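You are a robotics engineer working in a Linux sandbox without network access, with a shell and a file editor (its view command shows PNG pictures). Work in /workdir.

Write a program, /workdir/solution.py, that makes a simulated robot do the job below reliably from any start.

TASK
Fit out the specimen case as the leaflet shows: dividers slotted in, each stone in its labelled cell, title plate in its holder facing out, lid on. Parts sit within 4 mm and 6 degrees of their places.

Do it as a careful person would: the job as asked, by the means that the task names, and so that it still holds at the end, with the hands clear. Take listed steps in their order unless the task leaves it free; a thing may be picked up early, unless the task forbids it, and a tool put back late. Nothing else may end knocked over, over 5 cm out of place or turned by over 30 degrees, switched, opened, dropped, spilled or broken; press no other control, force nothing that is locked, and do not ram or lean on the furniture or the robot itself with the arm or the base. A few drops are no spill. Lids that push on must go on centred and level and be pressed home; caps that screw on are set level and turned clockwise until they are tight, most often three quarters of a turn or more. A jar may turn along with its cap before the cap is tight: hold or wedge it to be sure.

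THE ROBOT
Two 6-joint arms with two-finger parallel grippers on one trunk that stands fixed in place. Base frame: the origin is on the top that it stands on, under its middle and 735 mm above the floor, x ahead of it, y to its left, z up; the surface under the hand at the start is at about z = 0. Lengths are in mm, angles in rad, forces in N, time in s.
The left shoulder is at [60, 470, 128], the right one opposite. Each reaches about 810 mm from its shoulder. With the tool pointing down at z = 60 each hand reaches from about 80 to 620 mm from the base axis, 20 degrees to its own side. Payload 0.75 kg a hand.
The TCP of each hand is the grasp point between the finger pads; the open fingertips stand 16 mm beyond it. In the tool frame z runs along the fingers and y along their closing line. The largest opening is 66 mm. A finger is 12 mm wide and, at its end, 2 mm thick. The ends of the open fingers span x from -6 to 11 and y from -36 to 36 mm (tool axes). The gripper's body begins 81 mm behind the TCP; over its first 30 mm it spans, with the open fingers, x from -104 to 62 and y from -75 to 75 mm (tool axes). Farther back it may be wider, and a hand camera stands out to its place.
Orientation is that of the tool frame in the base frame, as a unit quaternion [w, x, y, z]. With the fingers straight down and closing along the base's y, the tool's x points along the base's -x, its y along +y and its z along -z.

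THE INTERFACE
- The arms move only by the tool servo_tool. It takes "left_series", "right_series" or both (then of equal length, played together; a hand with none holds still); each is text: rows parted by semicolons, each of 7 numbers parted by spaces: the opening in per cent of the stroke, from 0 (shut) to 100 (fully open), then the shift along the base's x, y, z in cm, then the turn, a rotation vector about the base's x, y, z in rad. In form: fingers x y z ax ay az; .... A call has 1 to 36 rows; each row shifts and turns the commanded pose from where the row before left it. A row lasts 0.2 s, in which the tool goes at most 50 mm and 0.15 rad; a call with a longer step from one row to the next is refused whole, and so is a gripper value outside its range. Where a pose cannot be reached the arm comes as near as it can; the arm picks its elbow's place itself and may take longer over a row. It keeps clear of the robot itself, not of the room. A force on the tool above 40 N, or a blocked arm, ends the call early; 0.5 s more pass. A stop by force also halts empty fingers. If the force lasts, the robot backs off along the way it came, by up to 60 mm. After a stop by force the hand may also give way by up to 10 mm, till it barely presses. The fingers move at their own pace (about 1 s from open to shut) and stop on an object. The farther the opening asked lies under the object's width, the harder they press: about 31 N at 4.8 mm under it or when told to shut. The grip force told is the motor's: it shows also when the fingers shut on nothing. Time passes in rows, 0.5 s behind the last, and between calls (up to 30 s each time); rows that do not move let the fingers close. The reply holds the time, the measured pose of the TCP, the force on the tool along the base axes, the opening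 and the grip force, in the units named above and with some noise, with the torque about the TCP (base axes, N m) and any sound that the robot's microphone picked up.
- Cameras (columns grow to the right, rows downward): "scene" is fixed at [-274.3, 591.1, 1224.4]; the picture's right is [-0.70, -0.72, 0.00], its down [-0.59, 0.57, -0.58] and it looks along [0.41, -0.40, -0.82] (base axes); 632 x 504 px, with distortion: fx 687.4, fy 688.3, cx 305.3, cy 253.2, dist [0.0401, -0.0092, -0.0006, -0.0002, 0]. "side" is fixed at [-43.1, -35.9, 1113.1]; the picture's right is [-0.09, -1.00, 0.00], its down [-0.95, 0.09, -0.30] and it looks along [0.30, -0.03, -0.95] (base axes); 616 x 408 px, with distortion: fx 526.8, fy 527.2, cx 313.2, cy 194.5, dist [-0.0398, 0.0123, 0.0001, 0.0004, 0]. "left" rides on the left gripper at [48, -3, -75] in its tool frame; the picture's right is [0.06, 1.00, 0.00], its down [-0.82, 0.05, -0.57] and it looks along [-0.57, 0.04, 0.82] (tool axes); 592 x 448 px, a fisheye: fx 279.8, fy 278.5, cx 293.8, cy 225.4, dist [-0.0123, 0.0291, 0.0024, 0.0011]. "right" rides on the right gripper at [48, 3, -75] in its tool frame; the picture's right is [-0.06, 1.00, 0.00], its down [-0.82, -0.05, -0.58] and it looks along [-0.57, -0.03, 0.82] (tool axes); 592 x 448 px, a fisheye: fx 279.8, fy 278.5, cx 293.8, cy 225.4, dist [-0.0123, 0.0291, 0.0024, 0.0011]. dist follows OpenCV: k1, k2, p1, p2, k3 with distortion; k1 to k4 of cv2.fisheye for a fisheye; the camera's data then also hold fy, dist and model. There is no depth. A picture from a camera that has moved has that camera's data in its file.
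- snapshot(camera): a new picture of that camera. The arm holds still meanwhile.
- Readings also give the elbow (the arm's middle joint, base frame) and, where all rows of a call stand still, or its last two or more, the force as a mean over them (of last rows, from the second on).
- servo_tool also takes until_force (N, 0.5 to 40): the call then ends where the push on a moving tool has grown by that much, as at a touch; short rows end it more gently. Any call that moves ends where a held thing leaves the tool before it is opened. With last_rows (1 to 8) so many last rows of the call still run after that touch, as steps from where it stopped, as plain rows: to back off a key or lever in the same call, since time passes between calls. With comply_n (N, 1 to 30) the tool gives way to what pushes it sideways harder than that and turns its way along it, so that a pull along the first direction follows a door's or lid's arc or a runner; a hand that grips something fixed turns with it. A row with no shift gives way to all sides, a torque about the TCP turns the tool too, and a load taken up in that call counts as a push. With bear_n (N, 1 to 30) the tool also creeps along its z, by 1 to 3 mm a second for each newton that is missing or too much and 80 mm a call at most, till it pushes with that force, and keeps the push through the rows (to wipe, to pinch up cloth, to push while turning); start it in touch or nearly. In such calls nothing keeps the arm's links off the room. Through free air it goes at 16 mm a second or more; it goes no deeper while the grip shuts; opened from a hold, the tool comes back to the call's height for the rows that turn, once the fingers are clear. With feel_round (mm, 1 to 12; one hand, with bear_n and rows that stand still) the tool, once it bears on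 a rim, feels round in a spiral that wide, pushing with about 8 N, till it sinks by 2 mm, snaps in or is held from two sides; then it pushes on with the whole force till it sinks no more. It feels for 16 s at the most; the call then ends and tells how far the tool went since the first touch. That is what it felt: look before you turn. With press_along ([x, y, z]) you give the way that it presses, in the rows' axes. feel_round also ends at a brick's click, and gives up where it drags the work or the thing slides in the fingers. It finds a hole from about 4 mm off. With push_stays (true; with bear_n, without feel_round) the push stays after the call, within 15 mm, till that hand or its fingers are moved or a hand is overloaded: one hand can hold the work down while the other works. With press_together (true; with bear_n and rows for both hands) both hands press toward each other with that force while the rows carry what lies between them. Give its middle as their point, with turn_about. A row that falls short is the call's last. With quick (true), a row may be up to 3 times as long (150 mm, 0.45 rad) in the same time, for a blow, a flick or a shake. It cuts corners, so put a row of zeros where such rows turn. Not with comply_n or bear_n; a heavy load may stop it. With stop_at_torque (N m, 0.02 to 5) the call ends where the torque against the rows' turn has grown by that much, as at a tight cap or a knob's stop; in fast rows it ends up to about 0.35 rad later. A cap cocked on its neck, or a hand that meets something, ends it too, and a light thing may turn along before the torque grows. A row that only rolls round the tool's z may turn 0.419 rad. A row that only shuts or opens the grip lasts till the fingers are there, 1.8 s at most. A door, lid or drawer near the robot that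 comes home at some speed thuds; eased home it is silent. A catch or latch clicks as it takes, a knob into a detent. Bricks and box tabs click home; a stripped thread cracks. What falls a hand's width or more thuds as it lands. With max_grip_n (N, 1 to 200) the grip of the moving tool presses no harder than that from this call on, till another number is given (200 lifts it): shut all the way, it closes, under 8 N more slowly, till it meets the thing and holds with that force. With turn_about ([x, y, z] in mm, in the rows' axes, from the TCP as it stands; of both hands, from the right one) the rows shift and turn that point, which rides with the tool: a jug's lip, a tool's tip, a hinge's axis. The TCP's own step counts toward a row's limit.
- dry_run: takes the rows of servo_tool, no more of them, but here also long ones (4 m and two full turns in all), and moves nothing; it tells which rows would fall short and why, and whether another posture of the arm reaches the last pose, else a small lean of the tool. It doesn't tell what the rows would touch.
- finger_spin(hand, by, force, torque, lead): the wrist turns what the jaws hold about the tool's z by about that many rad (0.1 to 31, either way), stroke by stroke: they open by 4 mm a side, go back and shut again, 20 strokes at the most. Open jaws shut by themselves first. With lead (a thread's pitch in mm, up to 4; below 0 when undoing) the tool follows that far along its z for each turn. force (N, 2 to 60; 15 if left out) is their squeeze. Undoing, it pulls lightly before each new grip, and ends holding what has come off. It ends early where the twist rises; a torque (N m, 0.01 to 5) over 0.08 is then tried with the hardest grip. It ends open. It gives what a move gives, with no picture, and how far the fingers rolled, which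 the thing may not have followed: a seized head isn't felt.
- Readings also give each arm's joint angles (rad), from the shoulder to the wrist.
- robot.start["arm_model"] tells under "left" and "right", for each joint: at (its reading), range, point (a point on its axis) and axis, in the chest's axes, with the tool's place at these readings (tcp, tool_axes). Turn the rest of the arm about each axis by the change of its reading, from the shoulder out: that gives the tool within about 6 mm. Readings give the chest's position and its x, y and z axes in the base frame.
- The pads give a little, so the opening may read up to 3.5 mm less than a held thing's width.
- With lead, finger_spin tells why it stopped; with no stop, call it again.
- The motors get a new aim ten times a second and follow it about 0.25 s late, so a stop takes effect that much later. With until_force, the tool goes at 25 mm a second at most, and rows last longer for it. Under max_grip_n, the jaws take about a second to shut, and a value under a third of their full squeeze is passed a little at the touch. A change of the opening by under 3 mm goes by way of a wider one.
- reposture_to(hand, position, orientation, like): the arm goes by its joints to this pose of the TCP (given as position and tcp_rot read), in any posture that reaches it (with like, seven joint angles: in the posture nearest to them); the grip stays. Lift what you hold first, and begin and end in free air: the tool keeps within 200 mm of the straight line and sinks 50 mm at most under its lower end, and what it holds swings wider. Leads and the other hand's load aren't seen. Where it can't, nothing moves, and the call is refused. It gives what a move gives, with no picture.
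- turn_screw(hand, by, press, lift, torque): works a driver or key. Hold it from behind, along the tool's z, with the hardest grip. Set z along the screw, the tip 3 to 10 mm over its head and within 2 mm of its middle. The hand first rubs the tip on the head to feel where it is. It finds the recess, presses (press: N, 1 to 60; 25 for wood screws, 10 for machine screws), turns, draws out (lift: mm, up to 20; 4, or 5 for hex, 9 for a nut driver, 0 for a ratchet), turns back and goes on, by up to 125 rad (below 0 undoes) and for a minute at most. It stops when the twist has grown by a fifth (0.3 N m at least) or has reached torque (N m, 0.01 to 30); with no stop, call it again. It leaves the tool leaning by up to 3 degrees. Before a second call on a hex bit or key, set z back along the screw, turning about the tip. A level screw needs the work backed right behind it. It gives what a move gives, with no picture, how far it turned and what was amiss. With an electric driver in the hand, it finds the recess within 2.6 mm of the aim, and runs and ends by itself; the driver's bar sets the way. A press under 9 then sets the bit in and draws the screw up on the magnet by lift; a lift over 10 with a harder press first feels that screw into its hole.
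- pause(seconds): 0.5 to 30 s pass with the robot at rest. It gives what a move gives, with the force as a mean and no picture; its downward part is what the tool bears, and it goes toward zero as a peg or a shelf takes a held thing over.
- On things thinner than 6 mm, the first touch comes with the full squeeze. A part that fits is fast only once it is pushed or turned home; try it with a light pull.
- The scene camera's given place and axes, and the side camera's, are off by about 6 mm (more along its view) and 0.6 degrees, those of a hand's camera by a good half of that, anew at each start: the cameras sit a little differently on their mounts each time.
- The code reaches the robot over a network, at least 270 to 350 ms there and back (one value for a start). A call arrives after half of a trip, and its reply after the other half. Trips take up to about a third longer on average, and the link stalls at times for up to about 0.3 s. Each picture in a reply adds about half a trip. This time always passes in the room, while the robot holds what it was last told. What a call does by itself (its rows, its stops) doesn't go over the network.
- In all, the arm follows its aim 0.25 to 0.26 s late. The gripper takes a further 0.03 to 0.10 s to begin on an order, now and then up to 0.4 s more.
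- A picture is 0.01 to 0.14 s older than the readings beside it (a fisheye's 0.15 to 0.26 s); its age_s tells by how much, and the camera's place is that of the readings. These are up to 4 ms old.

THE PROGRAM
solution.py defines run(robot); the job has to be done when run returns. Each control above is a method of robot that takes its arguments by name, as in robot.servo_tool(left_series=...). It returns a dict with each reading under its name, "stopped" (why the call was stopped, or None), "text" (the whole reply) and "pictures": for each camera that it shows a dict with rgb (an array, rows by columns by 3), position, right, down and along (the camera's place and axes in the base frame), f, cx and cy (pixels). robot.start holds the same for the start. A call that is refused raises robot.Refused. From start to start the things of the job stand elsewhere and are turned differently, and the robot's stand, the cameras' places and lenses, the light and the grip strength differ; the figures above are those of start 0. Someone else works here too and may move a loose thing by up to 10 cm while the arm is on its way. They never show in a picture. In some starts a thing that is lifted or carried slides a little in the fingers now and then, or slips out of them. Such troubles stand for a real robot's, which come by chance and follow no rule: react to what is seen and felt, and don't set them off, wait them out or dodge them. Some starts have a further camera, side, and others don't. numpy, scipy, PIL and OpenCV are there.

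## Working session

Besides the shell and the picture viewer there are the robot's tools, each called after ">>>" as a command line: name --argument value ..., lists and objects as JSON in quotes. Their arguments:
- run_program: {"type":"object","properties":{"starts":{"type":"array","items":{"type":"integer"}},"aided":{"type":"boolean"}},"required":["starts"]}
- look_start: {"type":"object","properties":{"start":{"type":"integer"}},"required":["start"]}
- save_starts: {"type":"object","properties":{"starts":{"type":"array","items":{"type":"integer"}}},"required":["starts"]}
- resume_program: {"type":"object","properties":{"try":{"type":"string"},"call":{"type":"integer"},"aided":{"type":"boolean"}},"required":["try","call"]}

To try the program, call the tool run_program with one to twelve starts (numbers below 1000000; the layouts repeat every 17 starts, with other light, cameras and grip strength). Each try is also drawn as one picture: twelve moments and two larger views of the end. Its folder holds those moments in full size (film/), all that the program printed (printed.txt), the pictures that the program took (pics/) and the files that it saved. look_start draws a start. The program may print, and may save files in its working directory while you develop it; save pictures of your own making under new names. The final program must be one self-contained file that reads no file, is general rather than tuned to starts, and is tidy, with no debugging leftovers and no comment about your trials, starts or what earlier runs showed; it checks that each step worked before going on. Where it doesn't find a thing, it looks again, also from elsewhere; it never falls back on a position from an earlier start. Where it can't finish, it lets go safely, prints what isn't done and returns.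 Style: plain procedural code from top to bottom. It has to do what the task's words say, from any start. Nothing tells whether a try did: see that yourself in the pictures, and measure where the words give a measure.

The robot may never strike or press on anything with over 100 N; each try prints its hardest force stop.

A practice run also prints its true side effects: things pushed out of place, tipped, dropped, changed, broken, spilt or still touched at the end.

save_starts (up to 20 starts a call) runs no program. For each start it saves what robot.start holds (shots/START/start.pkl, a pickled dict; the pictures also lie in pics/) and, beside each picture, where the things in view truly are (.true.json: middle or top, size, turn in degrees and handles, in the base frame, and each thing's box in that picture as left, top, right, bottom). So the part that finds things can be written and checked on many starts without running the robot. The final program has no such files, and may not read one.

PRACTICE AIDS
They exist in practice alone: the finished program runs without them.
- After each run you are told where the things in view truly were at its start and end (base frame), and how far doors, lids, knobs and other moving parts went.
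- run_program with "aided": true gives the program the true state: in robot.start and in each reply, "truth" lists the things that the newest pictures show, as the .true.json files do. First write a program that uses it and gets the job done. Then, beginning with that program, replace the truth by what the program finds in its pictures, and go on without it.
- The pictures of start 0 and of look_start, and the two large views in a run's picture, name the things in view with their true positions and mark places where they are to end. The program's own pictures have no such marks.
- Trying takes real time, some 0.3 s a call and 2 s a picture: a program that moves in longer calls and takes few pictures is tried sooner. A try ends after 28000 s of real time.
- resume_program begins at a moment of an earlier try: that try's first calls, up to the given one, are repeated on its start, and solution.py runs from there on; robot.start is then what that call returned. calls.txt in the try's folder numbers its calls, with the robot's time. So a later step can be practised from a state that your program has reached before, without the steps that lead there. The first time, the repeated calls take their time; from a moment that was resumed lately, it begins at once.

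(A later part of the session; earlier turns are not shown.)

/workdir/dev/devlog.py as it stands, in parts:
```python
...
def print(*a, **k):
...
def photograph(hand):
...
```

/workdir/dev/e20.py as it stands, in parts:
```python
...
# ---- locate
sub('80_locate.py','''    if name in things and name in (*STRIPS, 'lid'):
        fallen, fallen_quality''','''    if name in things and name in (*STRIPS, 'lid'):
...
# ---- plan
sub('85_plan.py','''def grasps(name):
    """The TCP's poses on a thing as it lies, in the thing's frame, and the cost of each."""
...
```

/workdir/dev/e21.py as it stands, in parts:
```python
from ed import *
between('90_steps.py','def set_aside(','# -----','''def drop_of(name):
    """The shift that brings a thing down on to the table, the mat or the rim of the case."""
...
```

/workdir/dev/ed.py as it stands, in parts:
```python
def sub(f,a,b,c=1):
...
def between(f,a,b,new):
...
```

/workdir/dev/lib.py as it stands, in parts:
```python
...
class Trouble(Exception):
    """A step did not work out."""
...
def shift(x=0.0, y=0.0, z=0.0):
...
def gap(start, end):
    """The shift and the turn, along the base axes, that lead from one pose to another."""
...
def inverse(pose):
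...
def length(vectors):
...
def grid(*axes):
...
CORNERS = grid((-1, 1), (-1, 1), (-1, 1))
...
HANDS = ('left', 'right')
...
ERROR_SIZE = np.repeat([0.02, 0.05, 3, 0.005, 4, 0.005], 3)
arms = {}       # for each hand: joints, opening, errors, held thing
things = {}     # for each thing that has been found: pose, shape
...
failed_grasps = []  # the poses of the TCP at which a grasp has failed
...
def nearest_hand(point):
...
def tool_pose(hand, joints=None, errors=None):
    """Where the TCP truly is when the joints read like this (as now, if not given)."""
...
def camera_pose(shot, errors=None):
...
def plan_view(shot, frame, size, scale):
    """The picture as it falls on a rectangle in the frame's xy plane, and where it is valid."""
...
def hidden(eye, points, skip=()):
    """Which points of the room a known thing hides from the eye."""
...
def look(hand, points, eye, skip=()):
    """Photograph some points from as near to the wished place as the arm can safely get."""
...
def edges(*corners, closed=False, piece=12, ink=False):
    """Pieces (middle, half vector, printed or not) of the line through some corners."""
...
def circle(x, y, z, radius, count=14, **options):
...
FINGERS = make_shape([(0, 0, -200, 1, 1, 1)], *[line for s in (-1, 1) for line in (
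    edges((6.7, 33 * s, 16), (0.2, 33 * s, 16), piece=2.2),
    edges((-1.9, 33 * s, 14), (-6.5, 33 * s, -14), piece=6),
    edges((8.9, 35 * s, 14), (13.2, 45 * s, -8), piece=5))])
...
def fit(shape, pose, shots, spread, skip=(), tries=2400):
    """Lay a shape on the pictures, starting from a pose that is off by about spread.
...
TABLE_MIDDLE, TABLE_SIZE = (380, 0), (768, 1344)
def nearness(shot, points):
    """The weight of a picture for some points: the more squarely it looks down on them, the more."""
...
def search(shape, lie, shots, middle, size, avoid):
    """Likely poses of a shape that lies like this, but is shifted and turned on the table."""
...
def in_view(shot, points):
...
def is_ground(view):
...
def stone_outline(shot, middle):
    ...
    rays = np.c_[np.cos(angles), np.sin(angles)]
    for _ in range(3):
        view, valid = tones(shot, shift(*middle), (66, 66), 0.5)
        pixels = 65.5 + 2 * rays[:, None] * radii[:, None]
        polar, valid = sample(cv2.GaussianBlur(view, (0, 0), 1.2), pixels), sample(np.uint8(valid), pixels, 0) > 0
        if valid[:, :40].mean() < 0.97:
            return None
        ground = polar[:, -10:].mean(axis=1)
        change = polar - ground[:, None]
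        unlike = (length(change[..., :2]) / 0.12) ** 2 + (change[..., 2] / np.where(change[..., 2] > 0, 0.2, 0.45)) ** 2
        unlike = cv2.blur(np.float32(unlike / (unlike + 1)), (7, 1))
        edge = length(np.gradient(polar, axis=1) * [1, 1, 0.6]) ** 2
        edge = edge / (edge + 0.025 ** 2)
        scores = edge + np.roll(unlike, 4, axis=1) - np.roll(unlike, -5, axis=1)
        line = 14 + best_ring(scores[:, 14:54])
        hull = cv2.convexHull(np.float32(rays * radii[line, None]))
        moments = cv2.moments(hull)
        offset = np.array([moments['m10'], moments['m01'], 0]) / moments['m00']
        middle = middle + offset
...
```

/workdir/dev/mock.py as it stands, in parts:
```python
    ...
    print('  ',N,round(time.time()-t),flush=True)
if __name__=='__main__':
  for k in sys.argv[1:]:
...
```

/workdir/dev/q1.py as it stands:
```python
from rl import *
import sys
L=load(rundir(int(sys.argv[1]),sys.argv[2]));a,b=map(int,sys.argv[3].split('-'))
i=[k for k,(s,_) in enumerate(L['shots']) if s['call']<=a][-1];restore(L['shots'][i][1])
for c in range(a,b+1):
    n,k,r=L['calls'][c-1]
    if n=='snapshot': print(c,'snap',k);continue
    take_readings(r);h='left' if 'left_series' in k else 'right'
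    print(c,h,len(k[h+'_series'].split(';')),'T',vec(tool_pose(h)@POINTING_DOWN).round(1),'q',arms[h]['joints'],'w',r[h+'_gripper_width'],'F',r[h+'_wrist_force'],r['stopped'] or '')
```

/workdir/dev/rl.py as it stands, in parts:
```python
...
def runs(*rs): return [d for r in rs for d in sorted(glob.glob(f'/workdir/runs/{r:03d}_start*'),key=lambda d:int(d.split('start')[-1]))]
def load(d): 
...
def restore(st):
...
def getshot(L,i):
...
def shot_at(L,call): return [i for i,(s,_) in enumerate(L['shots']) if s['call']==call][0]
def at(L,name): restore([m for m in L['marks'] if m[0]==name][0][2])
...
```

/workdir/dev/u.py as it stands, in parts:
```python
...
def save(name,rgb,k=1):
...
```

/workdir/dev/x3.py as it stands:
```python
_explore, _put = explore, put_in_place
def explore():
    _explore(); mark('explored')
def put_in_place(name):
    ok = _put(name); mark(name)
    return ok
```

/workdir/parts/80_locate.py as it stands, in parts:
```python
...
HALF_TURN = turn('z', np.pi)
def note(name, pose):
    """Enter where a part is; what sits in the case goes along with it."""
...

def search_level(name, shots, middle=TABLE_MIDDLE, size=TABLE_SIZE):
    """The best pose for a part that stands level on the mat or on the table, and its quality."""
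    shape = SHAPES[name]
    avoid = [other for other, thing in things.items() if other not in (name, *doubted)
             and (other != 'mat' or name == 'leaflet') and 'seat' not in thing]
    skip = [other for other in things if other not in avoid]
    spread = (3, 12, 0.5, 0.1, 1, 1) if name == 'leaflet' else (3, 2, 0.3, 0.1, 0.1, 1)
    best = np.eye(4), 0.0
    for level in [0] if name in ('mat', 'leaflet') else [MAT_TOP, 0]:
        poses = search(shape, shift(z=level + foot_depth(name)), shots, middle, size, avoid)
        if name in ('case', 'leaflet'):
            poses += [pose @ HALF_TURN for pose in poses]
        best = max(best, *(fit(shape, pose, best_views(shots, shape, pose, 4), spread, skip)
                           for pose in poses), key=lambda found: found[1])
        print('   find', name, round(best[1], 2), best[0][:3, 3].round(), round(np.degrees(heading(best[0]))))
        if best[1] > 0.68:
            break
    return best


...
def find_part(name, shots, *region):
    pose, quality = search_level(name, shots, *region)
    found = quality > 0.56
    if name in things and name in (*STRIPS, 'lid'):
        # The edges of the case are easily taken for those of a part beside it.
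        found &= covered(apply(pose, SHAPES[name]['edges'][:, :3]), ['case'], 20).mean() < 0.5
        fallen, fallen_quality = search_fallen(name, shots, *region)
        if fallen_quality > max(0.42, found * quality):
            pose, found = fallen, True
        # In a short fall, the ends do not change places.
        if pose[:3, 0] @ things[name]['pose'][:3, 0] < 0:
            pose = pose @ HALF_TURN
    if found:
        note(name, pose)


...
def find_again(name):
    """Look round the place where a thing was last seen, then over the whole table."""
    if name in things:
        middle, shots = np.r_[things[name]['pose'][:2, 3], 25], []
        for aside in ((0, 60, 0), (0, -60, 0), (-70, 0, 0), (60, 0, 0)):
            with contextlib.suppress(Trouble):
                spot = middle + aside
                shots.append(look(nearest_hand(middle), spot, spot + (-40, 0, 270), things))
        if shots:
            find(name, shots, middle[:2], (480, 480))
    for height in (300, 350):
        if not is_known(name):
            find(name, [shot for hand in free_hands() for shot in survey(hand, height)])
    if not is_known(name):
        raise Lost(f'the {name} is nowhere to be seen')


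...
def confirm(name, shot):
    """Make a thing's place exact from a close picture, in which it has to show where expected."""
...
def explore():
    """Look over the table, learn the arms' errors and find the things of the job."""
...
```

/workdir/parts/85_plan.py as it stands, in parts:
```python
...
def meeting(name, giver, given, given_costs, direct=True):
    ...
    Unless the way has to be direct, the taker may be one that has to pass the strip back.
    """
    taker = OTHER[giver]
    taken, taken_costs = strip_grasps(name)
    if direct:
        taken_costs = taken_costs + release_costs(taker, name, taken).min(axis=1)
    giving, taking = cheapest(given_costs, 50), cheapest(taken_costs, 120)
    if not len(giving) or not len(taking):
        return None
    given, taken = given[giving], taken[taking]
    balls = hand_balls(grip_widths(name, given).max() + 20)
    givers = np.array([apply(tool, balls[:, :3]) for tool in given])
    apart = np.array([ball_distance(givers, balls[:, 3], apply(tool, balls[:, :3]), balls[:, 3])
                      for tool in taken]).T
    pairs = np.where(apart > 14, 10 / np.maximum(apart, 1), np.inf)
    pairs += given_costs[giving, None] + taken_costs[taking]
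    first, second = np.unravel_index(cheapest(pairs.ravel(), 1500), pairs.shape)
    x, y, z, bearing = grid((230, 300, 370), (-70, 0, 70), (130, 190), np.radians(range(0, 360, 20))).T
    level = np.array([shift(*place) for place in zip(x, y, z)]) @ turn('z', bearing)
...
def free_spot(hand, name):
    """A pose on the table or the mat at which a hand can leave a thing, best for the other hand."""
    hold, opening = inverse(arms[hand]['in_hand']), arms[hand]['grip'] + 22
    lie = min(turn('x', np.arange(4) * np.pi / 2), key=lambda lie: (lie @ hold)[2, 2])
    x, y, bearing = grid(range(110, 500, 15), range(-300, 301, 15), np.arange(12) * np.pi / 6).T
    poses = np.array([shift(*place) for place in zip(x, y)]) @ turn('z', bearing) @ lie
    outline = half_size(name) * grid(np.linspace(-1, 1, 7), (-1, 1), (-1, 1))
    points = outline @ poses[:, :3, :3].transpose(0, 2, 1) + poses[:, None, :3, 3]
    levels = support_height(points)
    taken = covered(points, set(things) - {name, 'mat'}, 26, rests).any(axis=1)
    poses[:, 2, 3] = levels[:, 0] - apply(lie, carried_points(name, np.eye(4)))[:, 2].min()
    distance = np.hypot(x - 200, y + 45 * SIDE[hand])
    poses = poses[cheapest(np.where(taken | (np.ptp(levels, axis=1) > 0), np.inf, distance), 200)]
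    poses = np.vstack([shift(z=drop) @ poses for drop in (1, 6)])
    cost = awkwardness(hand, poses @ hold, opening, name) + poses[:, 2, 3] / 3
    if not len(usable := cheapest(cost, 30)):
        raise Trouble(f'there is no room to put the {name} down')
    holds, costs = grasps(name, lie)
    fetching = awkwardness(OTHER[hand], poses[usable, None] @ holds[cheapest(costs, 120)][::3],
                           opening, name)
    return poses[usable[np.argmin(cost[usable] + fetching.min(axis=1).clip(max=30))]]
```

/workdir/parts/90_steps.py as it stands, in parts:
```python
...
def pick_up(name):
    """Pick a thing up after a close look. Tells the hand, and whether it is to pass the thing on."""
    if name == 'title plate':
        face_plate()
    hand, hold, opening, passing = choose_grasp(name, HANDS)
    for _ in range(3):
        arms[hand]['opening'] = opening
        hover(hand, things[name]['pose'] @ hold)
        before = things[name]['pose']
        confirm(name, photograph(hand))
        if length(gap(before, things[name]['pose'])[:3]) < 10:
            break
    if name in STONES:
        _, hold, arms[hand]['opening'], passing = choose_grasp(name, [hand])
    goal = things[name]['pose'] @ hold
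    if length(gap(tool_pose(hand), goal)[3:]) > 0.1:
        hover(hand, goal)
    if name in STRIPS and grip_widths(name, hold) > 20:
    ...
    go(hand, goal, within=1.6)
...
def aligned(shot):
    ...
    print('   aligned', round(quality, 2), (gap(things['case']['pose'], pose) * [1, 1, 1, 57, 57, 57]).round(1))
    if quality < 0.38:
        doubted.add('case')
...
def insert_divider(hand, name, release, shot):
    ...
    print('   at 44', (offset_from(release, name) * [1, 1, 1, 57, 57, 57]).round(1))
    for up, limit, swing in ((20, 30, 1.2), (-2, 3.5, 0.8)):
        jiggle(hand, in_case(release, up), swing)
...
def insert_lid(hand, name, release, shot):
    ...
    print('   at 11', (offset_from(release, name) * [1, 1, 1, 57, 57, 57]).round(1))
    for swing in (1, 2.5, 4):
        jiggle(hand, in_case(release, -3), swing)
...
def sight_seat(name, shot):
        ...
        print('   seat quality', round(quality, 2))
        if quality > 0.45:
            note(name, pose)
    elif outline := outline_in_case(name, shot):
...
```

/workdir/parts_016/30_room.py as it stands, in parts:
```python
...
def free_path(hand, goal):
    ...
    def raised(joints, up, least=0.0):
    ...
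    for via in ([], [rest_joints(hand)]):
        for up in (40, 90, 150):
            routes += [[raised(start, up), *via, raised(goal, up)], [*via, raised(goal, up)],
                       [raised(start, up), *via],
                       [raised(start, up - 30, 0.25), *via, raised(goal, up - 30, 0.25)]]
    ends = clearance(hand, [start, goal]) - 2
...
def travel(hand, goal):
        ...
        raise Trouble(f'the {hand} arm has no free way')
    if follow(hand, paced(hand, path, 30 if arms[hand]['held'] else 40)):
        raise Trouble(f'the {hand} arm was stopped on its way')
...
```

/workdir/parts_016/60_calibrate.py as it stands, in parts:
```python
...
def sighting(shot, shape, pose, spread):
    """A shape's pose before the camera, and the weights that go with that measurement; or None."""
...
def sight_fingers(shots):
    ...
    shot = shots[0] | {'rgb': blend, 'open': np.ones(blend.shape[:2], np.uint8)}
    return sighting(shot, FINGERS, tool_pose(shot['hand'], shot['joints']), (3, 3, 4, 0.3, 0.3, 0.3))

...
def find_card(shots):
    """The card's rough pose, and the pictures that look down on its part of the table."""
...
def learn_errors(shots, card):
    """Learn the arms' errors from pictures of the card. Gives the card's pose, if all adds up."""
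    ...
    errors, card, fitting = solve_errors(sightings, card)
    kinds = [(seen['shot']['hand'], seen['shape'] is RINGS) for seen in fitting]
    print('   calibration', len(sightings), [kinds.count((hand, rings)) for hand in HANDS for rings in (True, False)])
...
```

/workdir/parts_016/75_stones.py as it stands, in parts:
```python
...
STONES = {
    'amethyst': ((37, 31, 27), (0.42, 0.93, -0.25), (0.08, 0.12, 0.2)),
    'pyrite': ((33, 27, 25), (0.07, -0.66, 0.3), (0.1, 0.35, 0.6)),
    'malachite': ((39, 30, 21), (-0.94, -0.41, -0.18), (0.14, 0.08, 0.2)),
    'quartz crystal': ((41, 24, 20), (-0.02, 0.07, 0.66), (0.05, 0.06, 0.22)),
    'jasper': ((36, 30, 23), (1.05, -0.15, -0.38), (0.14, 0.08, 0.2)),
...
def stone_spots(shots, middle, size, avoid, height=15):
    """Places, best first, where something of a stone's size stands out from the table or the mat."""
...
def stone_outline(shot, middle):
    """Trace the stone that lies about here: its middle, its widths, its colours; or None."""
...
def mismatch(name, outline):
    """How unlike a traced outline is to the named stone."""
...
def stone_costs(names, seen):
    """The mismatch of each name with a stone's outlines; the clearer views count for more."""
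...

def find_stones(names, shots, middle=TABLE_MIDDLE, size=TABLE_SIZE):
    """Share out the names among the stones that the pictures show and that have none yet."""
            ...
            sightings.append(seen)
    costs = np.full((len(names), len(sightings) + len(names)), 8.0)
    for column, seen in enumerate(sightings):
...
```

View /workdir/v/a.png

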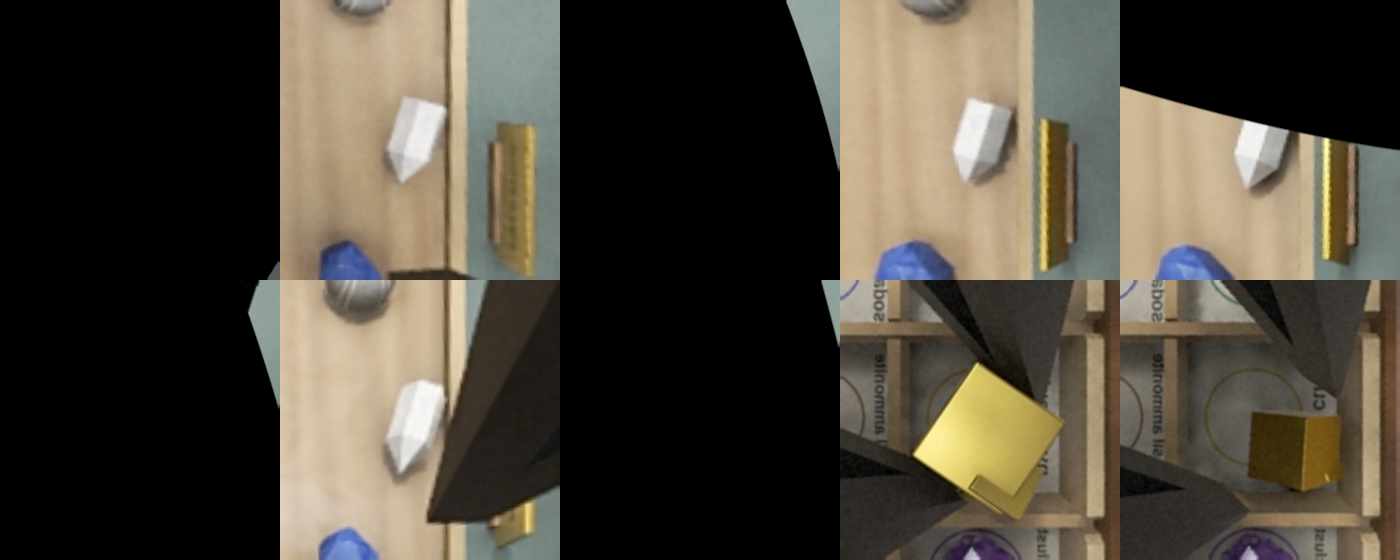

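```bash
cd /workdir/dev; export OMP_NUM_THREADS=1; python q1.py 16 103 516-524 | cut -c1-200; python q1.py 16 103 604-610 | cut -c1-200; cat ../runs/012*/diag.txt ../runs/016*/diag.txt | grep " confirm " | grep -v "\[" | awk '{print $NF}' | sort -n | awk '{a[int($1)]++} END{for(k in a) print k,a[k]}' | sort -n; grep " confirm " ../runs/012*/diag.txt ../runs/016*/diag.txt | grep -v "\[" | awk '$NF>4 || $NF=="None"' | cut -c9-
```

```text
516 right 11 T [ 420.6 -520.4  270.4   -4.9    4.7   89.7] q [-0.08  0.01  1.42 -0.1   1.71 -1.7 ] w 65.9 F [-3.8, 0.1, -3.9] 
517 snap {'camera': 'right'}
518 right 19 T [ 260.  -399.8  231.2    0.     0.1    0.1] q [ 0.33 -0.49  2.03  0.01  1.61  0.3 ] w 65.9 F [-0.8, 0.4, -1.4] 
519 left 33 T [266.2 395.7  80.5  -1.   -1.2   0.4] q [-0.35 -0.34  2.44  0.01  1.01 -0.33] w 19.1 F [-2.7, 2.2, 18.6] 
520 left 4 T [266.3 395.8  80.3  -1.   -1.2   0.4] q [-0.35 -0.34  2.44  0.01  1.01 -0.33] w 35.1 F [-0.9, 1.2, -0.2] 
521 left 7 T [260.2 398.1  81.7  -0.5   0.4   0.4] q [-0.34 -0.35  2.44  0.01  1.05 -0.32] w 35.1 F [-2.8, 1.2, 0.7] 
522 left 15 T [399.8 113.1 215.5  -0.    1.9  -0.1] q [-0.81  0.53  0.85 -0.01  1.78 -0.79] w 65.9 F [6.7, -7.3, 2.5] 
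523 snap {'camera': 'left'}
524 left 33 T [ 337.1  -10.9  209.5   34.5   -0.3 -176.4] q [-1.18  0.64  0.72  0.37  1.61  2.02] w 65.9 F [-5.1, 13.3, -5.3] 
604 right 19 T [ 382.6 -159.9  272.4   -5.     5.    90.1] q [ 0.79  0.43  0.82 -0.08  1.98 -0.84] w 65.9 F [1.4, 0.7, -0.1] 
605 snap {'camera': 'right'}
606 right 17 T [ 261.8 -522.7  270.4   -4.4    5.    89.7] q [-0.16 -0.5   1.91 -0.1   1.73 -1.77] w 65.9 F [-2.2, -1.1, -3.0] 
607 snap {'camera': 'right'}
608 right 11 T [ 422.8 -519.4  271.3   -4.9    4.8   89.7] q [-0.08  0.02  1.4  -0.1   1.71 -1.7 ] w 65.9 F [3.3, -0.9, 2.6] 
609 snap {'camera': 'right'}
610 right 19 T [ 259.2 -398.3  229.9    0.     0.     0.3] q [ 0.34 -0.49  2.03  0.01  1.61  0.3 ] w 65.9 F [-2.4, 0.3, -2.2] 
0 228
1 114
2 51
3 19
4 2
5 4
6 2
7 3
8 1
012_start12/diag.txt: 325   confirm pyrite None
012_start16/diag.txt: 289   confirm pyrite None
012_start16/diag.txt: 306   confirm pyrite None
012_start16/diag.txt: 543   confirm rose quartz 5.2
012_start16/diag.txt: 559   confirm sea urchin 5.6
012_start3/diag.txt: 306   confirm pyrite 6.8
012_start9/diag.txt: 241   confirm pyrite 7.4
012_start9/diag.txt: 259   confirm pyrite 7.1
012_start9/diag.txt: 278   confirm pyrite 7.2
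012_start9/diag.txt: 357   confirm pyrite 5.5
016_start101/diag.txt: 852   confirm quartz crystal 8.2
016_start101/diag.txt:1414   confirm quartz crystal 6.9
016_start102/diag.txt: 401   confirm carnelian 4.4
016_start105/diag.txt: 228   confirm pyrite 5.8
```

View /workdir/runs/016_start103/film.png

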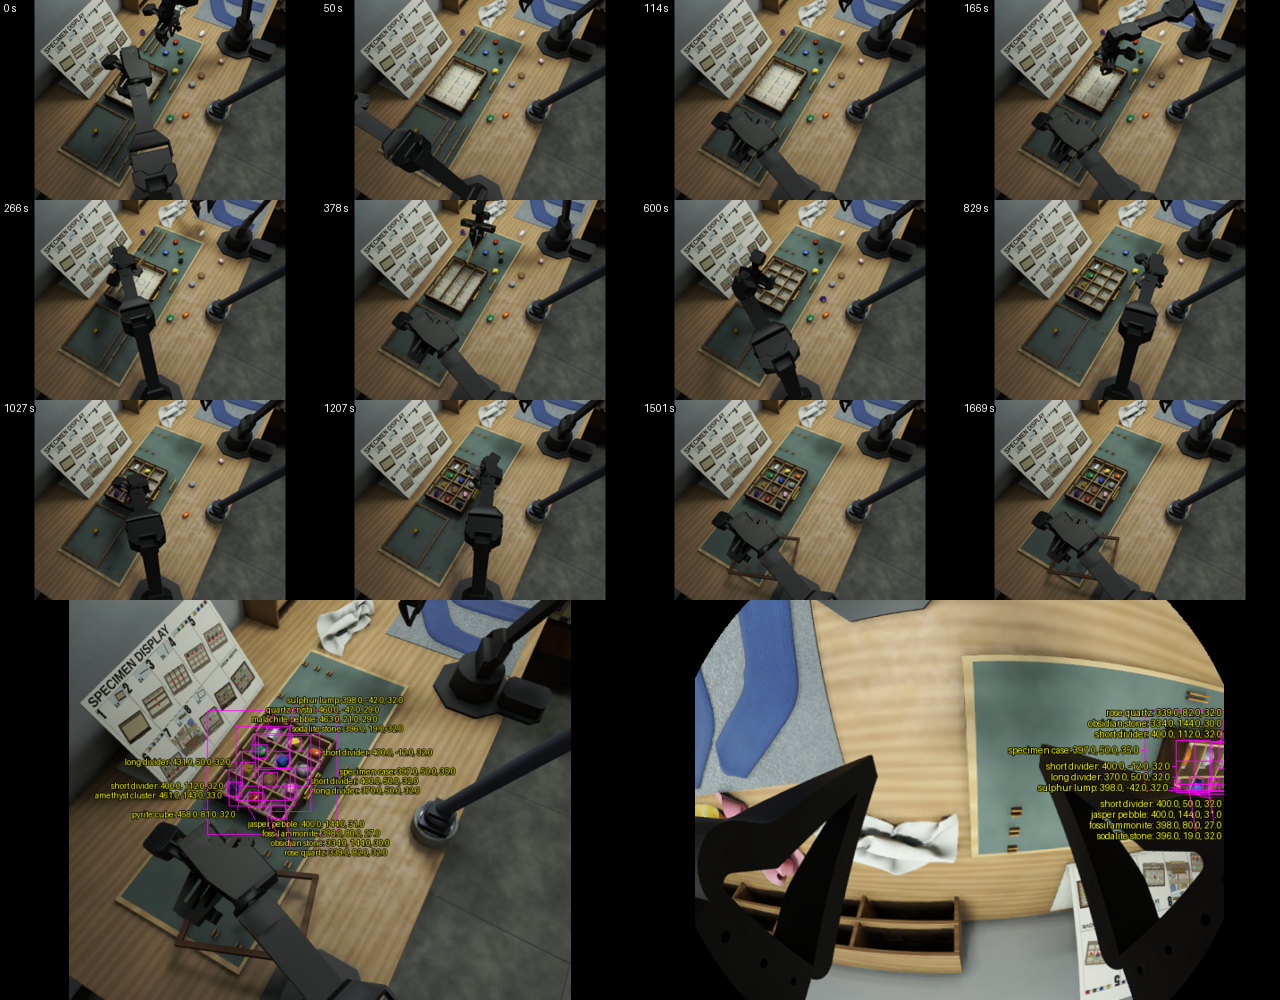

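```bash
cd /workdir/dev; export OMP_NUM_THREADS=1; cat > e22.py <<'EOF'
from ed import *
# leaflet leans away from the robot; the case keeps its way round
sub('80_locate.py','''        if name in ('case', 'leaflet'):
            poses += [pose @ HALF_TURN for pose in poses]
''','''        if name in things:
            poses = [same_way(name, pose) for pose in poses]
''')
sub('80_locate.py','''def search_level(''','''def same_way(name, pose):
    """A pose, turned so that the part's ends have not changed places since it was last seen."""
    return pose @ HALF_TURN if pose[:3, 0] @ things[name]['pose'][:3, 0] < 0 else pose


def search_level(''')
sub('80_locate.py','''            pose, found = fallen, True
        # In a short fall, the ends do not change places.
        if pose[:3, 0] @ things[name]['pose'][:3, 0] < 0:
            pose = pose @ HALF_TURN
''','''            pose, found = same_way(name, fallen), True
''')
sub('80_locate.py','found = quality > 0.56',"found = quality > (0.45 if name == 'case' else 0.56)")
sub('80_locate.py','''        if quality > 0.45:
            return note(name, pose)''','''        # The lid's frame hides most of the case's edges from the hand that holds it.
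        if quality > (0.33 if arms[shot['hand']]['held'] == 'lid' else 0.45):
            return note(name, pose)''')
sub('90_steps.py','if quality < 0.38:','if quality < 0.33:')
# fingers
sub('60_calibrate.py','''    return sighting(shot, FINGERS, tool_pose(shot['hand'], shot['joints']), (3, 3, 4, 0.3, 0.3, 0.3))''',
'''    tool, spread = tool_pose(shot['hand'], shot['joints']), (3, 3, 4, 0.3, 0.3, 0.3)
    pose = max((fit(FINGERS, tool @ shift(z=depth), [shot], spread, things) for depth in (-8, 0, 8)),
               key=lambda found: found[1])[0]
    return sighting(shot, FINGERS, pose, np.multiply(spread, 0.5))''')
between('60_calibrate.py','''    kinds = [(seen''','''        return None
    for hand in HANDS:
        arms''','''    hands = [seen['shot']['hand'] for seen in fitting]
    print('   calibration', len(sightings), [hands.count(hand) for hand in HANDS], sum(seen['shape'] is FINGERS for seen in fitting))
    if len(sightings) - len(fitting) > 2 or min(map(hands.count, HANDS)) < 6:
''')
# low carrying
sub('30_room.py','''        for up in (40, 90, 150):
            routes += [[raised(start, up), *via, raised(goal, up)], [*via, raised(goal, up)],
                       [raised(start, up), *via],
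                       [raised(start, up - 30, 0.25), *via, raised(goal, up - 30, 0.25)]]''','''        for up, back in ((13, 0), (22, 0), (40, 0), (10, 0.25), (90, 0), (60, 0.25), (150, 0), (120, 0.25)):
            first, last = raised(start, up, back), raised(goal, up, back)
            routes += [[*via, last], [first, *via], [first, *via, last]]''')
sub('30_room.py',"30 if arms[hand]['held'] else 40","24 if arms[hand]['held'] else 40")
# dividers, lid
sub('90_steps.py','((20, 30, 1.2), (-2, 3.5, 0.8))','((20, 30, 1.8), (-2, 3.5, 1.1))')
sub('90_steps.py','for swing in (1, 2.5, 4):','for swing in (1.5, 3, 4, 5):')
sub('85_plan.py','grid(range(110, 500, 15), range(-300, 301, 15),','grid(range(110, 520, 15), range(-420, 421, 20),')
# stones
sub('90_steps.py','''        confirm(name, photograph(hand))
        if length(gap(before''','''        try:
            confirm(name, photograph(hand))
        except Trouble:
            failed_grasps.append(before @ hold)
            raise
        if length(gap(before''')
between('75_stones.py','''def find_stones(''','''    costs = np.full(''','''def best_outlines(outlines):
    """Of some outlines of one stone, those that have not strayed off along other edges."""
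    outlines = list(filter(None, outlines))
    costs = [min(mismatch(name, outline) for name in STONES) for outline in outlines]
    return [outline for outline, cost in zip(outlines, costs) if cost < min(costs) + 3.5]


def find_stones(names, shots, middle=TABLE_MIDDLE, size=TABLE_SIZE):
    """Share out the names among the stones that the pictures show and that have none yet."""
    avoid = [name for name in things if name not in (*names, *doubted, 'mat')]
    sightings = []
    for spot in stone_spots(shots, middle, size, avoid):
        views = [shot for shot in sorted(shots, key=lambda shot: -nearness(shot, spot))
                 if nearness(shot, spot) > 0.1 and in_view(shot, spot + 20 * CORNERS).all()
                 and not hidden(camera_pose(shot)[:3, 3], spot[None], names)[0]]
        seen = best_outlines(stone_outline(shot, spot) for shot in views[:3])
        if not seen or any(length(seen[0]['middle'] - other[0]['middle']) < 18 for other in sightings):
            continue
        best, second = np.sort(stone_costs(STONES, seen))[:2]
        if best < 9 and (best > 4 or second < best + 4 or seen[0]['near'] < 0.5):
            spot = seen[0]['middle']
            with contextlib.suppress(Trouble):
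                shot = look(nearest_hand(spot), spot, spot + (0, 0, 200), names)
                seen = best_outlines([stone_outline(shot, spot), *seen])
        if best < 9:
            sightings.append(seen)
''')
EOF
python e22.py; python build.py x3.py devlog.py; cat > c21.py <<'EOF'
"""replay explore on logged pictures"""
from rl import *
import sys,io,contextlib,re
def replay(d):
    L=load(d);restore(L['shots'][0][1]);S=[getshot(L,i) for i in range(len(L['shots'])) if L['shots'][i][0]['call']<=110]
    n=len([s for s in S if s['call']<=78]);shots=S[:n-16];card,cs=find_card(shots);cs=cs+S[n-16:n]
    ex=[m for m in L['marks'] if m[0]=='explored'];old=ex[0][2] if ex else None
    extra=[s for s in S[n:] if ex and s['call']<=ex[0][1]]
    looks=[]
    def m_look(hand,p,eye,skip=()):
        c=[s for s in extra if length(camera_pose(s)[:2,3]-p[:2])<130 and in_view(s,p[None])[0] and np.degrees(np.arccos((inverse(camera_pose(s))@np.r_[p,1])[2]/length(camera_pose(s)[:3,3]-p)))<30]
        looks.append(bool(c))
        if not c: raise Trouble('x')
        return c[0]
    def m_cal():
        c=learn_errors(cs,card)
        for s in S: s.pop('open',None)
        return shots,cs[4:],c
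    lib.look,lib.calibrate=m_look,m_cal
    things.clear();o=io.StringIO()
    with contextlib.redirect_stdout(o): explore()
    t=o.getvalue().splitlines()
    print(d[-12:],[l.strip() for l in t if 'calib' in l or 'leaflet' in l],'looks',len(looks),sum(looks),'missing',[k for k in STONES if k not in things])
    if old:
        print('    moved',{k:round(float(length(things[k]['pose'][:2,3]-v['pose'][:2,3]))) for k,v in old['things'].items() if k in things and length(things[k]['pose'][:2,3]-v['pose'][:2,3])>3},'derr',[np.abs((arms[h]['errors']-old['arms'][h]['errors'])/ERROR_SIZE).max().round(2) for h in HANDS],[l.split('[')[0].strip() for l in t if 'next' in l and (lambda m:min(float(m[2]),float(m[3]))-float(m[1])<1.5 or float(m[1])>4)(re.search(r'([\d.-]+) next ([\d.]+)/([\d.]+)',l))],flush=True)
for d in runs(int(sys.argv[1])):
    try: replay(d)
    except Exception as e: print(d,repr(e))
EOF
(timeout 570 python c21.py 12 > /tmp/a.txt 2>&1 &); timeout 570 python c21.py 16 > /tmp/b.txt 2>&1; sleep 5; cat /tmp/a.txt /tmp/b.txt
```

```text
/workdir/runs/012_start3 ValueError('matmul: Input operand 1 does not have enough dimensions (has 0, gufunc core with signature (n?,k),(k,m?)->(n?,m?) requires 1)')
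s/012_start6 ['calibration 22 [10, 11] 2', 'find leaflet 0.69 [521.  29.  -0.] 3'] looks 11 6 missing []
    moved {'leaflet': 478} derr [np.float64(0.02), np.float64(0.03)] ['pyrite 3.4 next 3.6/7.2']
s/012_start9 ['calibration 22 [11, 11] 2', 'find leaflet 0.81 [579.  89.   1.] 2'] looks 12 4 missing []
    moved {} derr [np.float64(0.05), np.float64(0.07)] ['pyrite 5.0 next 3.4/4.8']
/012_start11 ['calibration 22 [11, 11] 2', 'find leaflet 0.85 [590.  56.   0.] 0'] looks 15 7 missing []
    moved {} derr [np.float64(0.09), np.float64(0.01)] ['pyrite 2.2 next 3.3/5.2']
/012_start12 ['calibration 22 [11, 11] 2', 'find leaflet 0.83 [572.  15.   1.] 2'] looks 8 4 missing ['amethyst']
    moved {} derr [np.float64(0.01), np.float64(0.04)] ['pyrite 4.1 next 4.2/4.9']
/012_start13 ['calibration 22 [11, 11] 2', 'find leaflet 0.82 [576.  60.   1.] 1'] looks 12 3 missing []
    moved {} derr [np.float64(0.05), np.float64(0.0)] ['pyrite 3.6 next 5.0/6.1']
/012_start14 ['calibration 22 [11, 11] 2', 'find leaflet 0.78 [584.  40.  -0.] -3'] looks 11 2 missing []
    moved {'amethyst': 3, 'sea urchin': 403} derr [np.float64(0.03), np.float64(0.03)] ['sea urchin 2.3 next 2.5/4.7']
/012_start15 ['calibration 22 [11, 11] 2', 'find leaflet 0.82 [574. -62.   1.] -2'] looks 14 6 missing []
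    moved {} derr [np.float64(0.03), np.float64(0.05)] ['pyrite 2.5 next 3.6/4.5', 'obsidian 1.6 next 2.5/6.5']
/012_start16 ['calibration 22 [11, 11] 2', 'find leaflet 0.77 [562.  14.   1.] 0'] looks 9 3 missing []
    moved {} derr [np.float64(0.06), np.float64(0.02)] ['pyrite 2.7 next 3.5/4.8', 'sea urchin 0.7 next 1.5/6.1']
016_start100 ['calibration 22 [11, 11] 2', 'find leaflet 0.68 [574. -62.  -0.] -2'] looks 10 6 missing []
    moved {} derr [np.float64(0.09), np.float64(0.14)] ['pyrite 2.4 next 3.6/3.2']
016_start101 ['calibration 22 [10, 11] 2', 'find leaflet 0.68 [562.  15.   1.] 0'] looks 14 3 missing []
    moved {} derr [np.float64(0.04), np.float64(0.1)] ['pyrite 2.5 next 3.1/4.7', 'ammonite 1.4 next 1.9/10.1']
016_start102 ['calibration 22 [11, 11] 2', 'find leaflet 0.8 [563.  -2.   1.] 0'] looks 14 8 missing []
    moved {'obsidian': 989} derr [np.float64(0.05), np.float64(0.01)] ['pyrite 3.8 next 5.1/7.7', 'obsidian 2.4 next 2.9/5.1']
016_start103 ['calibration 22 [11, 11] 2', 'find leaflet 0.81 [584.  12.   1.] 2'] looks 15 5 missing []
    moved {} derr [np.float64(0.03), np.float64(0.11)] []
016_start104 ['calibration 22 [11, 11] 2', 'find leaflet 0.83 [564.  84.   1.] 1'] looks 11 5 missing []
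    moved {} derr [np.float64(0.08), np.float64(0.05)] ['pyrite 4.1 next 3.4/9.1']
016_start105 ['calibration 21 [10, 11] 2', 'find leaflet 0.75 [570. -83.   1.] -1'] looks 11 6 missing []
    moved {} derr [np.float64(0.08), np.float64(0.01)] ['pyrite 5.0 next 3.6/7.8']
016_start106 ['calibration 22 [11, 11] 2', 'find leaflet 0.82 [570.  56.   0.] -3'] looks 10 5 missing []
    moved {} derr [np.float64(0.11), np.float64(0.05)] []
016_start107 ['calibration 22 [11, 11] 2', 'find leaflet 0.79 [574.  34.   1.] 1'] looks 7 0 missing []
016_start108 ['calibration 22 [11, 11] 2', 'find leaflet 0.71 [523.  28.   1.] 3'] looks 14 3 missing []
    moved {} derr [np.float64(0.08), np.float64(0.02)] ['pyrite 3.3 next 3.7/6.6']
016_start109 ['calibration 22 [11, 11] 2', 'find leaflet 0.76 [571.  46.   1.] 2'] looks 10 4 missing []
    moved {} derr [np.float64(0.02), np.float64(0.04)] ['quartz crystal 4.5 next 3.7/2.4']
```

```bash
cd /workdir/dev; export OMP_NUM_THREADS=1; cat > k12.py <<'EOF'
"""collect polar-ready views of true stones and junk spots"""
from rl import *
D=[]
for d in runs(12,16):
    L=load(d);ex=[m for m in L['marks'] if m[0]=='explored']
    if not ex: continue
    restore(ex[0][2]);P={k:things[k]['pose'][:3,3].copy() for k in STONES if k in things}
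    if d.endswith('109'): P['quartz crystal']=np.array([201,-55,10.])
    S=[getshot(L,i) for i in range(len(L['shots'])) if L['shots'][i][0]['call']<=ex[0][1]]
    n0=len([s for s in S if s['call']<=78]) if ex[0][1]<130 else len([s for s in S if s['call']<=156])
    avoid=[k for k in things if k not in (*STONES,'mat')]
    spots=stone_spots(S[max(0,n0-36):n0],TABLE_MIDDLE,TABLE_SIZE,avoid)
    items=[]
    for sp in spots:
        nm=[k for k in P if length((P[k]-sp)[:2])<17]
        if not nm and any(length((P[k]-sp)[:2])<45 for k in P): continue
        vs=[i for i in sorted(range(max(0,n0-36),len(S)),key=lambda i:-nearness(S[i],sp)) if nearness(S[i],sp)>.1 and in_view(S[i],sp+20*CORNERS).all() and not hidden(camera_pose(S[i])[:3,3],sp[None],STONES)[0]]
        items.append((nm[0] if nm else None,sp,[(i,i>=n0) for i in vs]))
    conf=[]
    for l in open(d+'/diag.txt'):
        w=l.split()
        if len(w)>2 and w[1]=='confirm' and '[' not in l and not d.endswith('101'):
            i=shot_at(L,int(w[0]));k=' '.join(w[2:-1]);conf.append((k,L['shots'][i][1]['things'][k]['pose'][:3,3],i))
    D.append(dict(dir=d,P=P,items=items,conf=conf))
    print(d,len(spots),len([1 for x in items if x[0]]),[k for k in P if k not in [x[0] for x in items]],flush=True)
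pickle.dump(D,open('/tmp/k12.pkl','wb'))
EOF
python k12.py
```

```text
/workdir/runs/012_start3 50 12 []
/workdir/runs/012_start6 50 12 []
/workdir/runs/012_start9 50 12 []
/workdir/runs/012_start11 50 12 []
/workdir/runs/012_start12 50 12 []
/workdir/runs/012_start13 50 12 []
/workdir/runs/012_start14 50 12 []
/workdir/runs/012_start15 50 13 []
/workdir/runs/012_start16 50 12 []
/workdir/runs/016_start100 50 12 []
/workdir/runs/016_start101 50 12 []
/workdir/runs/016_start102 50 12 []
/workdir/runs/016_start103 50 12 []
/workdir/runs/016_start104 50 12 []
/workdir/runs/016_start105 50 12 []
/workdir/runs/016_start106 50 12 []
/workdir/runs/016_start108 50 12 []
/workdir/runs/016_start109 50 12 []
```

```bash
cd /workdir/dev; export OMP_NUM_THREADS=1; cat > k13.py <<'EOF'
from rl import *
import sys
D=pickle.load(open('/tmp/k12.pkl','rb'))
def collect(tr):
    R=[]
    for e in D:
        L=load(e['dir']);at(L,'explored');C={}
        def g(i):
            if i not in C: C[i]=getshot(L,i)
            return C[i]
        for rank,(nm,sp,vs) in enumerate(e['items']):
            for i,close in vs[:5]:
                o=tr(g(i),sp)
                if o: R.append(dict(run=e['dir'][-12:],nm=nm,rank=rank,i=i,kind='close' if close else 'far',o=o,P=e['P'].get(nm),sp=sp))
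        for nm,p,i in e['conf']:
            o=tr(g(i),p)
            if o: R.append(dict(run=e['dir'][-12:],nm=nm,rank=-1,i=i,kind='conf',o=o,P=p,sp=p))
    return R
def square(o):
    w=o['widths'];return 2*abs(np.fft.rfft(w)[2])/w.sum()
def report(R):
    for nm in STONES:
        rs=[r for r in R if r['nm']==nm];m=np.array([mismatch(nm,r['o']) for r in rs]);sq=np.array([square(r['o']) for r in rs if r['o']['near']>.5])
        oth=np.array([min(mismatch(k,r['o']) for k in STONES if k!=nm) for r in rs])
        print('%-15s'%nm,len(rs),'m50/90/98',np.percentile(m,(50,90,98)).round(1),'>5:',(m>5).sum(),'wrong',(oth<m).sum(),'sq',np.percentile(sq,(2,10,50,90,98)).round(3),'maxrank',max(r['rank'] for r in rs))
    j=np.array([min(mismatch(k,r['o']) for k in STONES) for r in R if not r['nm']]);print('junk',len(j),[(t,(j<t).sum()) for t in (2,3,4,5,7,9)])
if __name__=='__main__':
    np.set_printoptions(precision=3)
    R=collect(stone_outline);pickle.dump(R,open('/tmp/k13.pkl','wb'));report(R)
EOF
time python k13.py
```

```text
amethyst        113 m50/90/98 [1.1 2.7 3.2] >5: 0 wrong 0 sq [0.013 0.016 0.03  0.037 0.039] maxrank 4
pyrite          126 m50/90/98 [3.  5.  7.2] >5: 12 wrong 27 sq [0.024 0.035 0.064 0.074 0.079] maxrank 8
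malachite       98 m50/90/98 [0.9 1.7 3.3] >5: 0 wrong 0 sq [0.016 0.025 0.028 0.035 0.037] maxrank 5
quartz crystal  105 m50/90/98 [0.4 1.6 3.4] >5: 1 wrong 15 sq [0.018 0.025 0.038 0.046 0.05 ] maxrank 10
jasper          114 m50/90/98 [1.1 2.3 3.4] >5: 0 wrong 0 sq [0.013 0.02  0.028 0.032 0.034] maxrank 4
ammonite        111 m50/90/98 [0.8 2.  3. ] >5: 2 wrong 1 sq [0.001 0.003 0.007 0.014 0.018] maxrank 28
sodalite        103 m50/90/98 [1.3 4.2 5.8] >5: 6 wrong 0 sq [0.014 0.017 0.028 0.039 0.042] maxrank 5
sulphur         105 m50/90/98 [1.  2.1 2.9] >5: 0 wrong 0 sq [0.002 0.005 0.028 0.04  0.046] maxrank 7
obsidian        103 m50/90/98 [0.7 2.2 3.3] >5: 0 wrong 0 sq [0.007 0.015 0.027 0.033 0.04 ] maxrank 7
rose quartz     86 m50/90/98 [0.6 1.7 2.6] >5: 1 wrong 0 sq [0.005 0.009 0.02  0.03  0.034] maxrank 11
sea urchin      94 m50/90/98 [ 0.3  2.8 16.9] >5: 4 wrong 3 sq [0.001 0.002 0.006 0.018 0.029] maxrank 11
carnelian       105 m50/90/98 [1.3 3.3 4.7] >5: 2 wrong 1 sq [0.012 0.022 0.032 0.043 0.05 ] maxrank 7
junk 1877 [(2, np.int64(1)), (3, np.int64(5)), (4, np.int64(18)), (5, np.int64(31)), (7, np.int64(120)), (9, np.int64(278))]
real	0m30.269s
user	0m29.917s
sys	0m0.264s
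```

```bash
cd /workdir/dev; export OMP_NUM_THREADS=1; cat > k14.py <<'EOF'
from k13 import *
R=pickle.load(open('/tmp/k13.pkl','rb'))
def show(rs):
    ims=[];cur=None
    for r in rs:
        if r['run']!=cur: cur=r['run'];L=load([e['dir'] for e in D if e['dir'].endswith(cur)][0]);at(L,'explored')
        s=getshot(L,r['i']);o=r['o'];im=np.uint8(255*(plan_view(s,shift(*o['middle']),(70,70),.4)[0]/255)**.7).copy()
        w=o['widths'];a=np.arange(48)*np.pi/24;h=np.r_[w,w]/2
        for t,d in zip(a,h): cv2.circle(im,(int(87+d*np.cos(t)/.4),int(87+d*np.sin(t)/.4)),1,(255,0,255),-1)
        nm=r['nm'] or min(STONES,key=lambda k:mismatch(k,o))
        cv2.putText(im,'%s %.1f %s'%(nm[:6],mismatch(nm,o),r['kind'][:3]),(2,12),0,.42,(255,255,255),1);cv2.putText(im,'%.2f %.2f %.2f c%.1f'%(*o['tone'],o['closed']),(2,170),0,.4,(255,255,255),1);ims.append(im)
    u.save('a',u.grid(ims,8))
if __name__=='__main__':
    show([r for r in R if r['nm'] and mismatch(r['nm'],r['o'])>5]+[r for r in R if not r['nm'] and min(mismatch(k,r['o']) for k in STONES)<4])
EOF
python k14.py
```

```text
(no output)
```

View /workdir/v/a.png

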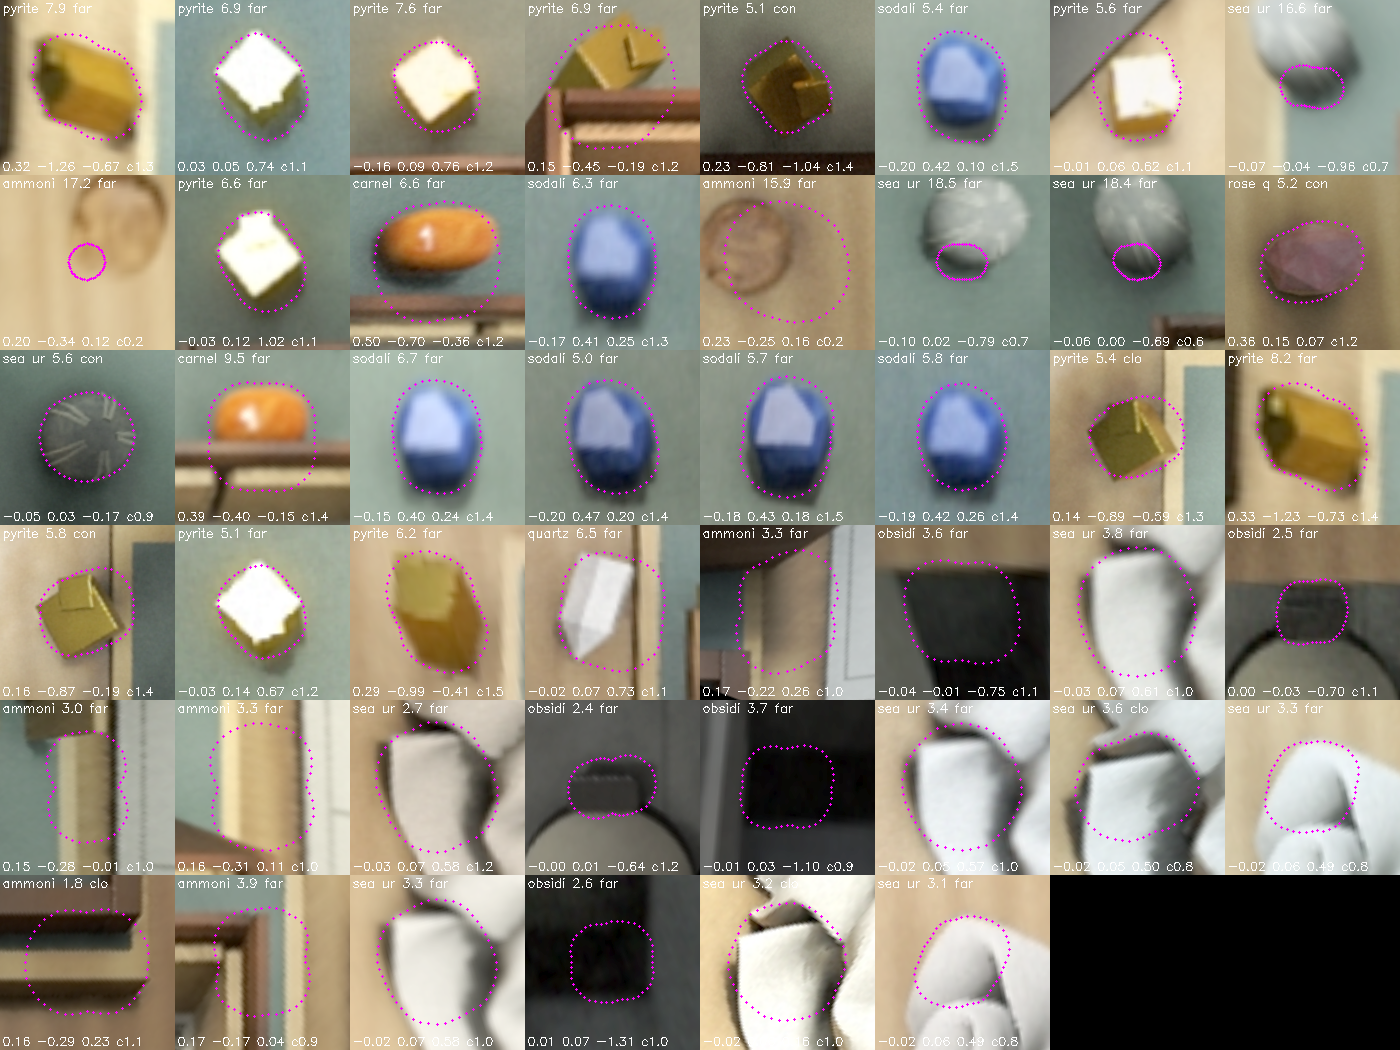

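```bash
cd /workdir/dev; export OMP_NUM_THREADS=1; cat > k15.py <<'EOF'
from k13 import *
import inspect
src=inspect.getsource(lib.stone_outline)
a=src.index("        change = polar");b=src.index("        unlike = cv2.blur")
new='''        grounds = [ground[:, None], *ground[is_ground(ground)][::4]]
        change = np.array([polar - other for other in grounds])
        change /= np.where(change > 0, (0.12, 0.12, 0.2), (0.12, 0.12, 0.45))
        unlike = (change ** 2).sum(axis=-1).min(axis=0)
'''
s2=(src[:a]+new+src[b:]).replace("'near':","'free': is_ground(ground).mean(), 'near':")
s1=src.replace("'near':","'free': is_ground(ground).mean(), 'near':")
ns=dict(vars(lib));exec({'1':s1,'2':s2}[sys.argv[1]],ns)
np.set_printoptions(precision=3)
R=collect(ns['stone_outline']);pickle.dump(R,open('/tmp/k15_%s.pkl'%sys.argv[1],'wb'));report(R)
t=np.array([r['o']['free'] for r in R if r['nm']]);j=np.array([r['o']['free'] for r in R if not r['nm'] and min(mismatch(k,r['o']) for k in STONES)<6])
print(np.percentile(t,(0,.5,1,2,5,10,25)),np.percentile(j,(10,25,50,75,90,100)))
e=np.array([length((r['o']['middle']-r['P'])[:2]) for r in R if r['kind']=='conf']);print(np.percentile(e,(50,90,97)))
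EOF
(python k15.py 1 > /tmp/a.txt &); python k15.py 2 > /tmp/b.txt; tail -2 /tmp/a.txt; cat /tmp/b.txt
```

```text
[0.438 0.688 0.708 0.75  0.854 0.917 0.979] [0.433 0.479 0.604 0.729 0.838 0.958]
[1.109 2.699 3.854]
amethyst        113 m50/90/98 [1.  2.4 3.1] >5: 0 wrong 0 sq [0.014 0.022 0.032 0.037 0.039] maxrank 4
pyrite          126 m50/90/98 [2.9 5.  7.2] >5: 13 wrong 25 sq [0.033 0.041 0.066 0.076 0.082] maxrank 8
malachite       98 m50/90/98 [0.8 1.7 2.8] >5: 0 wrong 0 sq [0.02  0.022 0.028 0.034 0.04 ] maxrank 5
quartz crystal  105 m50/90/98 [0.3 1.9 6.1] >5: 4 wrong 12 sq [0.019 0.028 0.038 0.047 0.051] maxrank 10
jasper          114 m50/90/98 [1.1 2.2 3.4] >5: 0 wrong 0 sq [0.015 0.022 0.028 0.033 0.035] maxrank 4
ammonite        111 m50/90/98 [0.8 2.1 4.1] >5: 2 wrong 2 sq [0.001 0.004 0.007 0.015 0.02 ] maxrank 28
sodalite        103 m50/90/98 [1.2 4.1 6.2] >5: 6 wrong 0 sq [0.013 0.019 0.028 0.039 0.043] maxrank 5
sulphur         105 m50/90/98 [1.  2.1 2.8] >5: 0 wrong 0 sq [0.004 0.007 0.028 0.041 0.044] maxrank 7
obsidian        103 m50/90/98 [0.8 2.3 3.2] >5: 0 wrong 0 sq [0.006 0.012 0.025 0.037 0.047] maxrank 7
rose quartz     86 m50/90/98 [0.6 1.5 2.6] >5: 0 wrong 0 sq [0.005 0.01  0.021 0.03  0.033] maxrank 11
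sea urchin      94 m50/90/98 [ 0.2  4.  16. ] >5: 3 wrong 3 sq [0.001 0.003 0.006 0.016 0.027] maxrank 11
carnelian       105 m50/90/98 [1.3 2.3 3.6] >5: 0 wrong 0 sq [0.014 0.023 0.031 0.039 0.041] maxrank 7
junk 1879 [(2, np.int64(1)), (3, np.int64(2)), (4, np.int64(9)), (5, np.int64(27)), (7, np.int64(89)), (9, np.int64(210))]
[0.438 0.688 0.708 0.75  0.854 0.917 0.979] [0.406 0.464 0.562 0.786 0.875 0.958]
[1.145 2.588 3.738]
```

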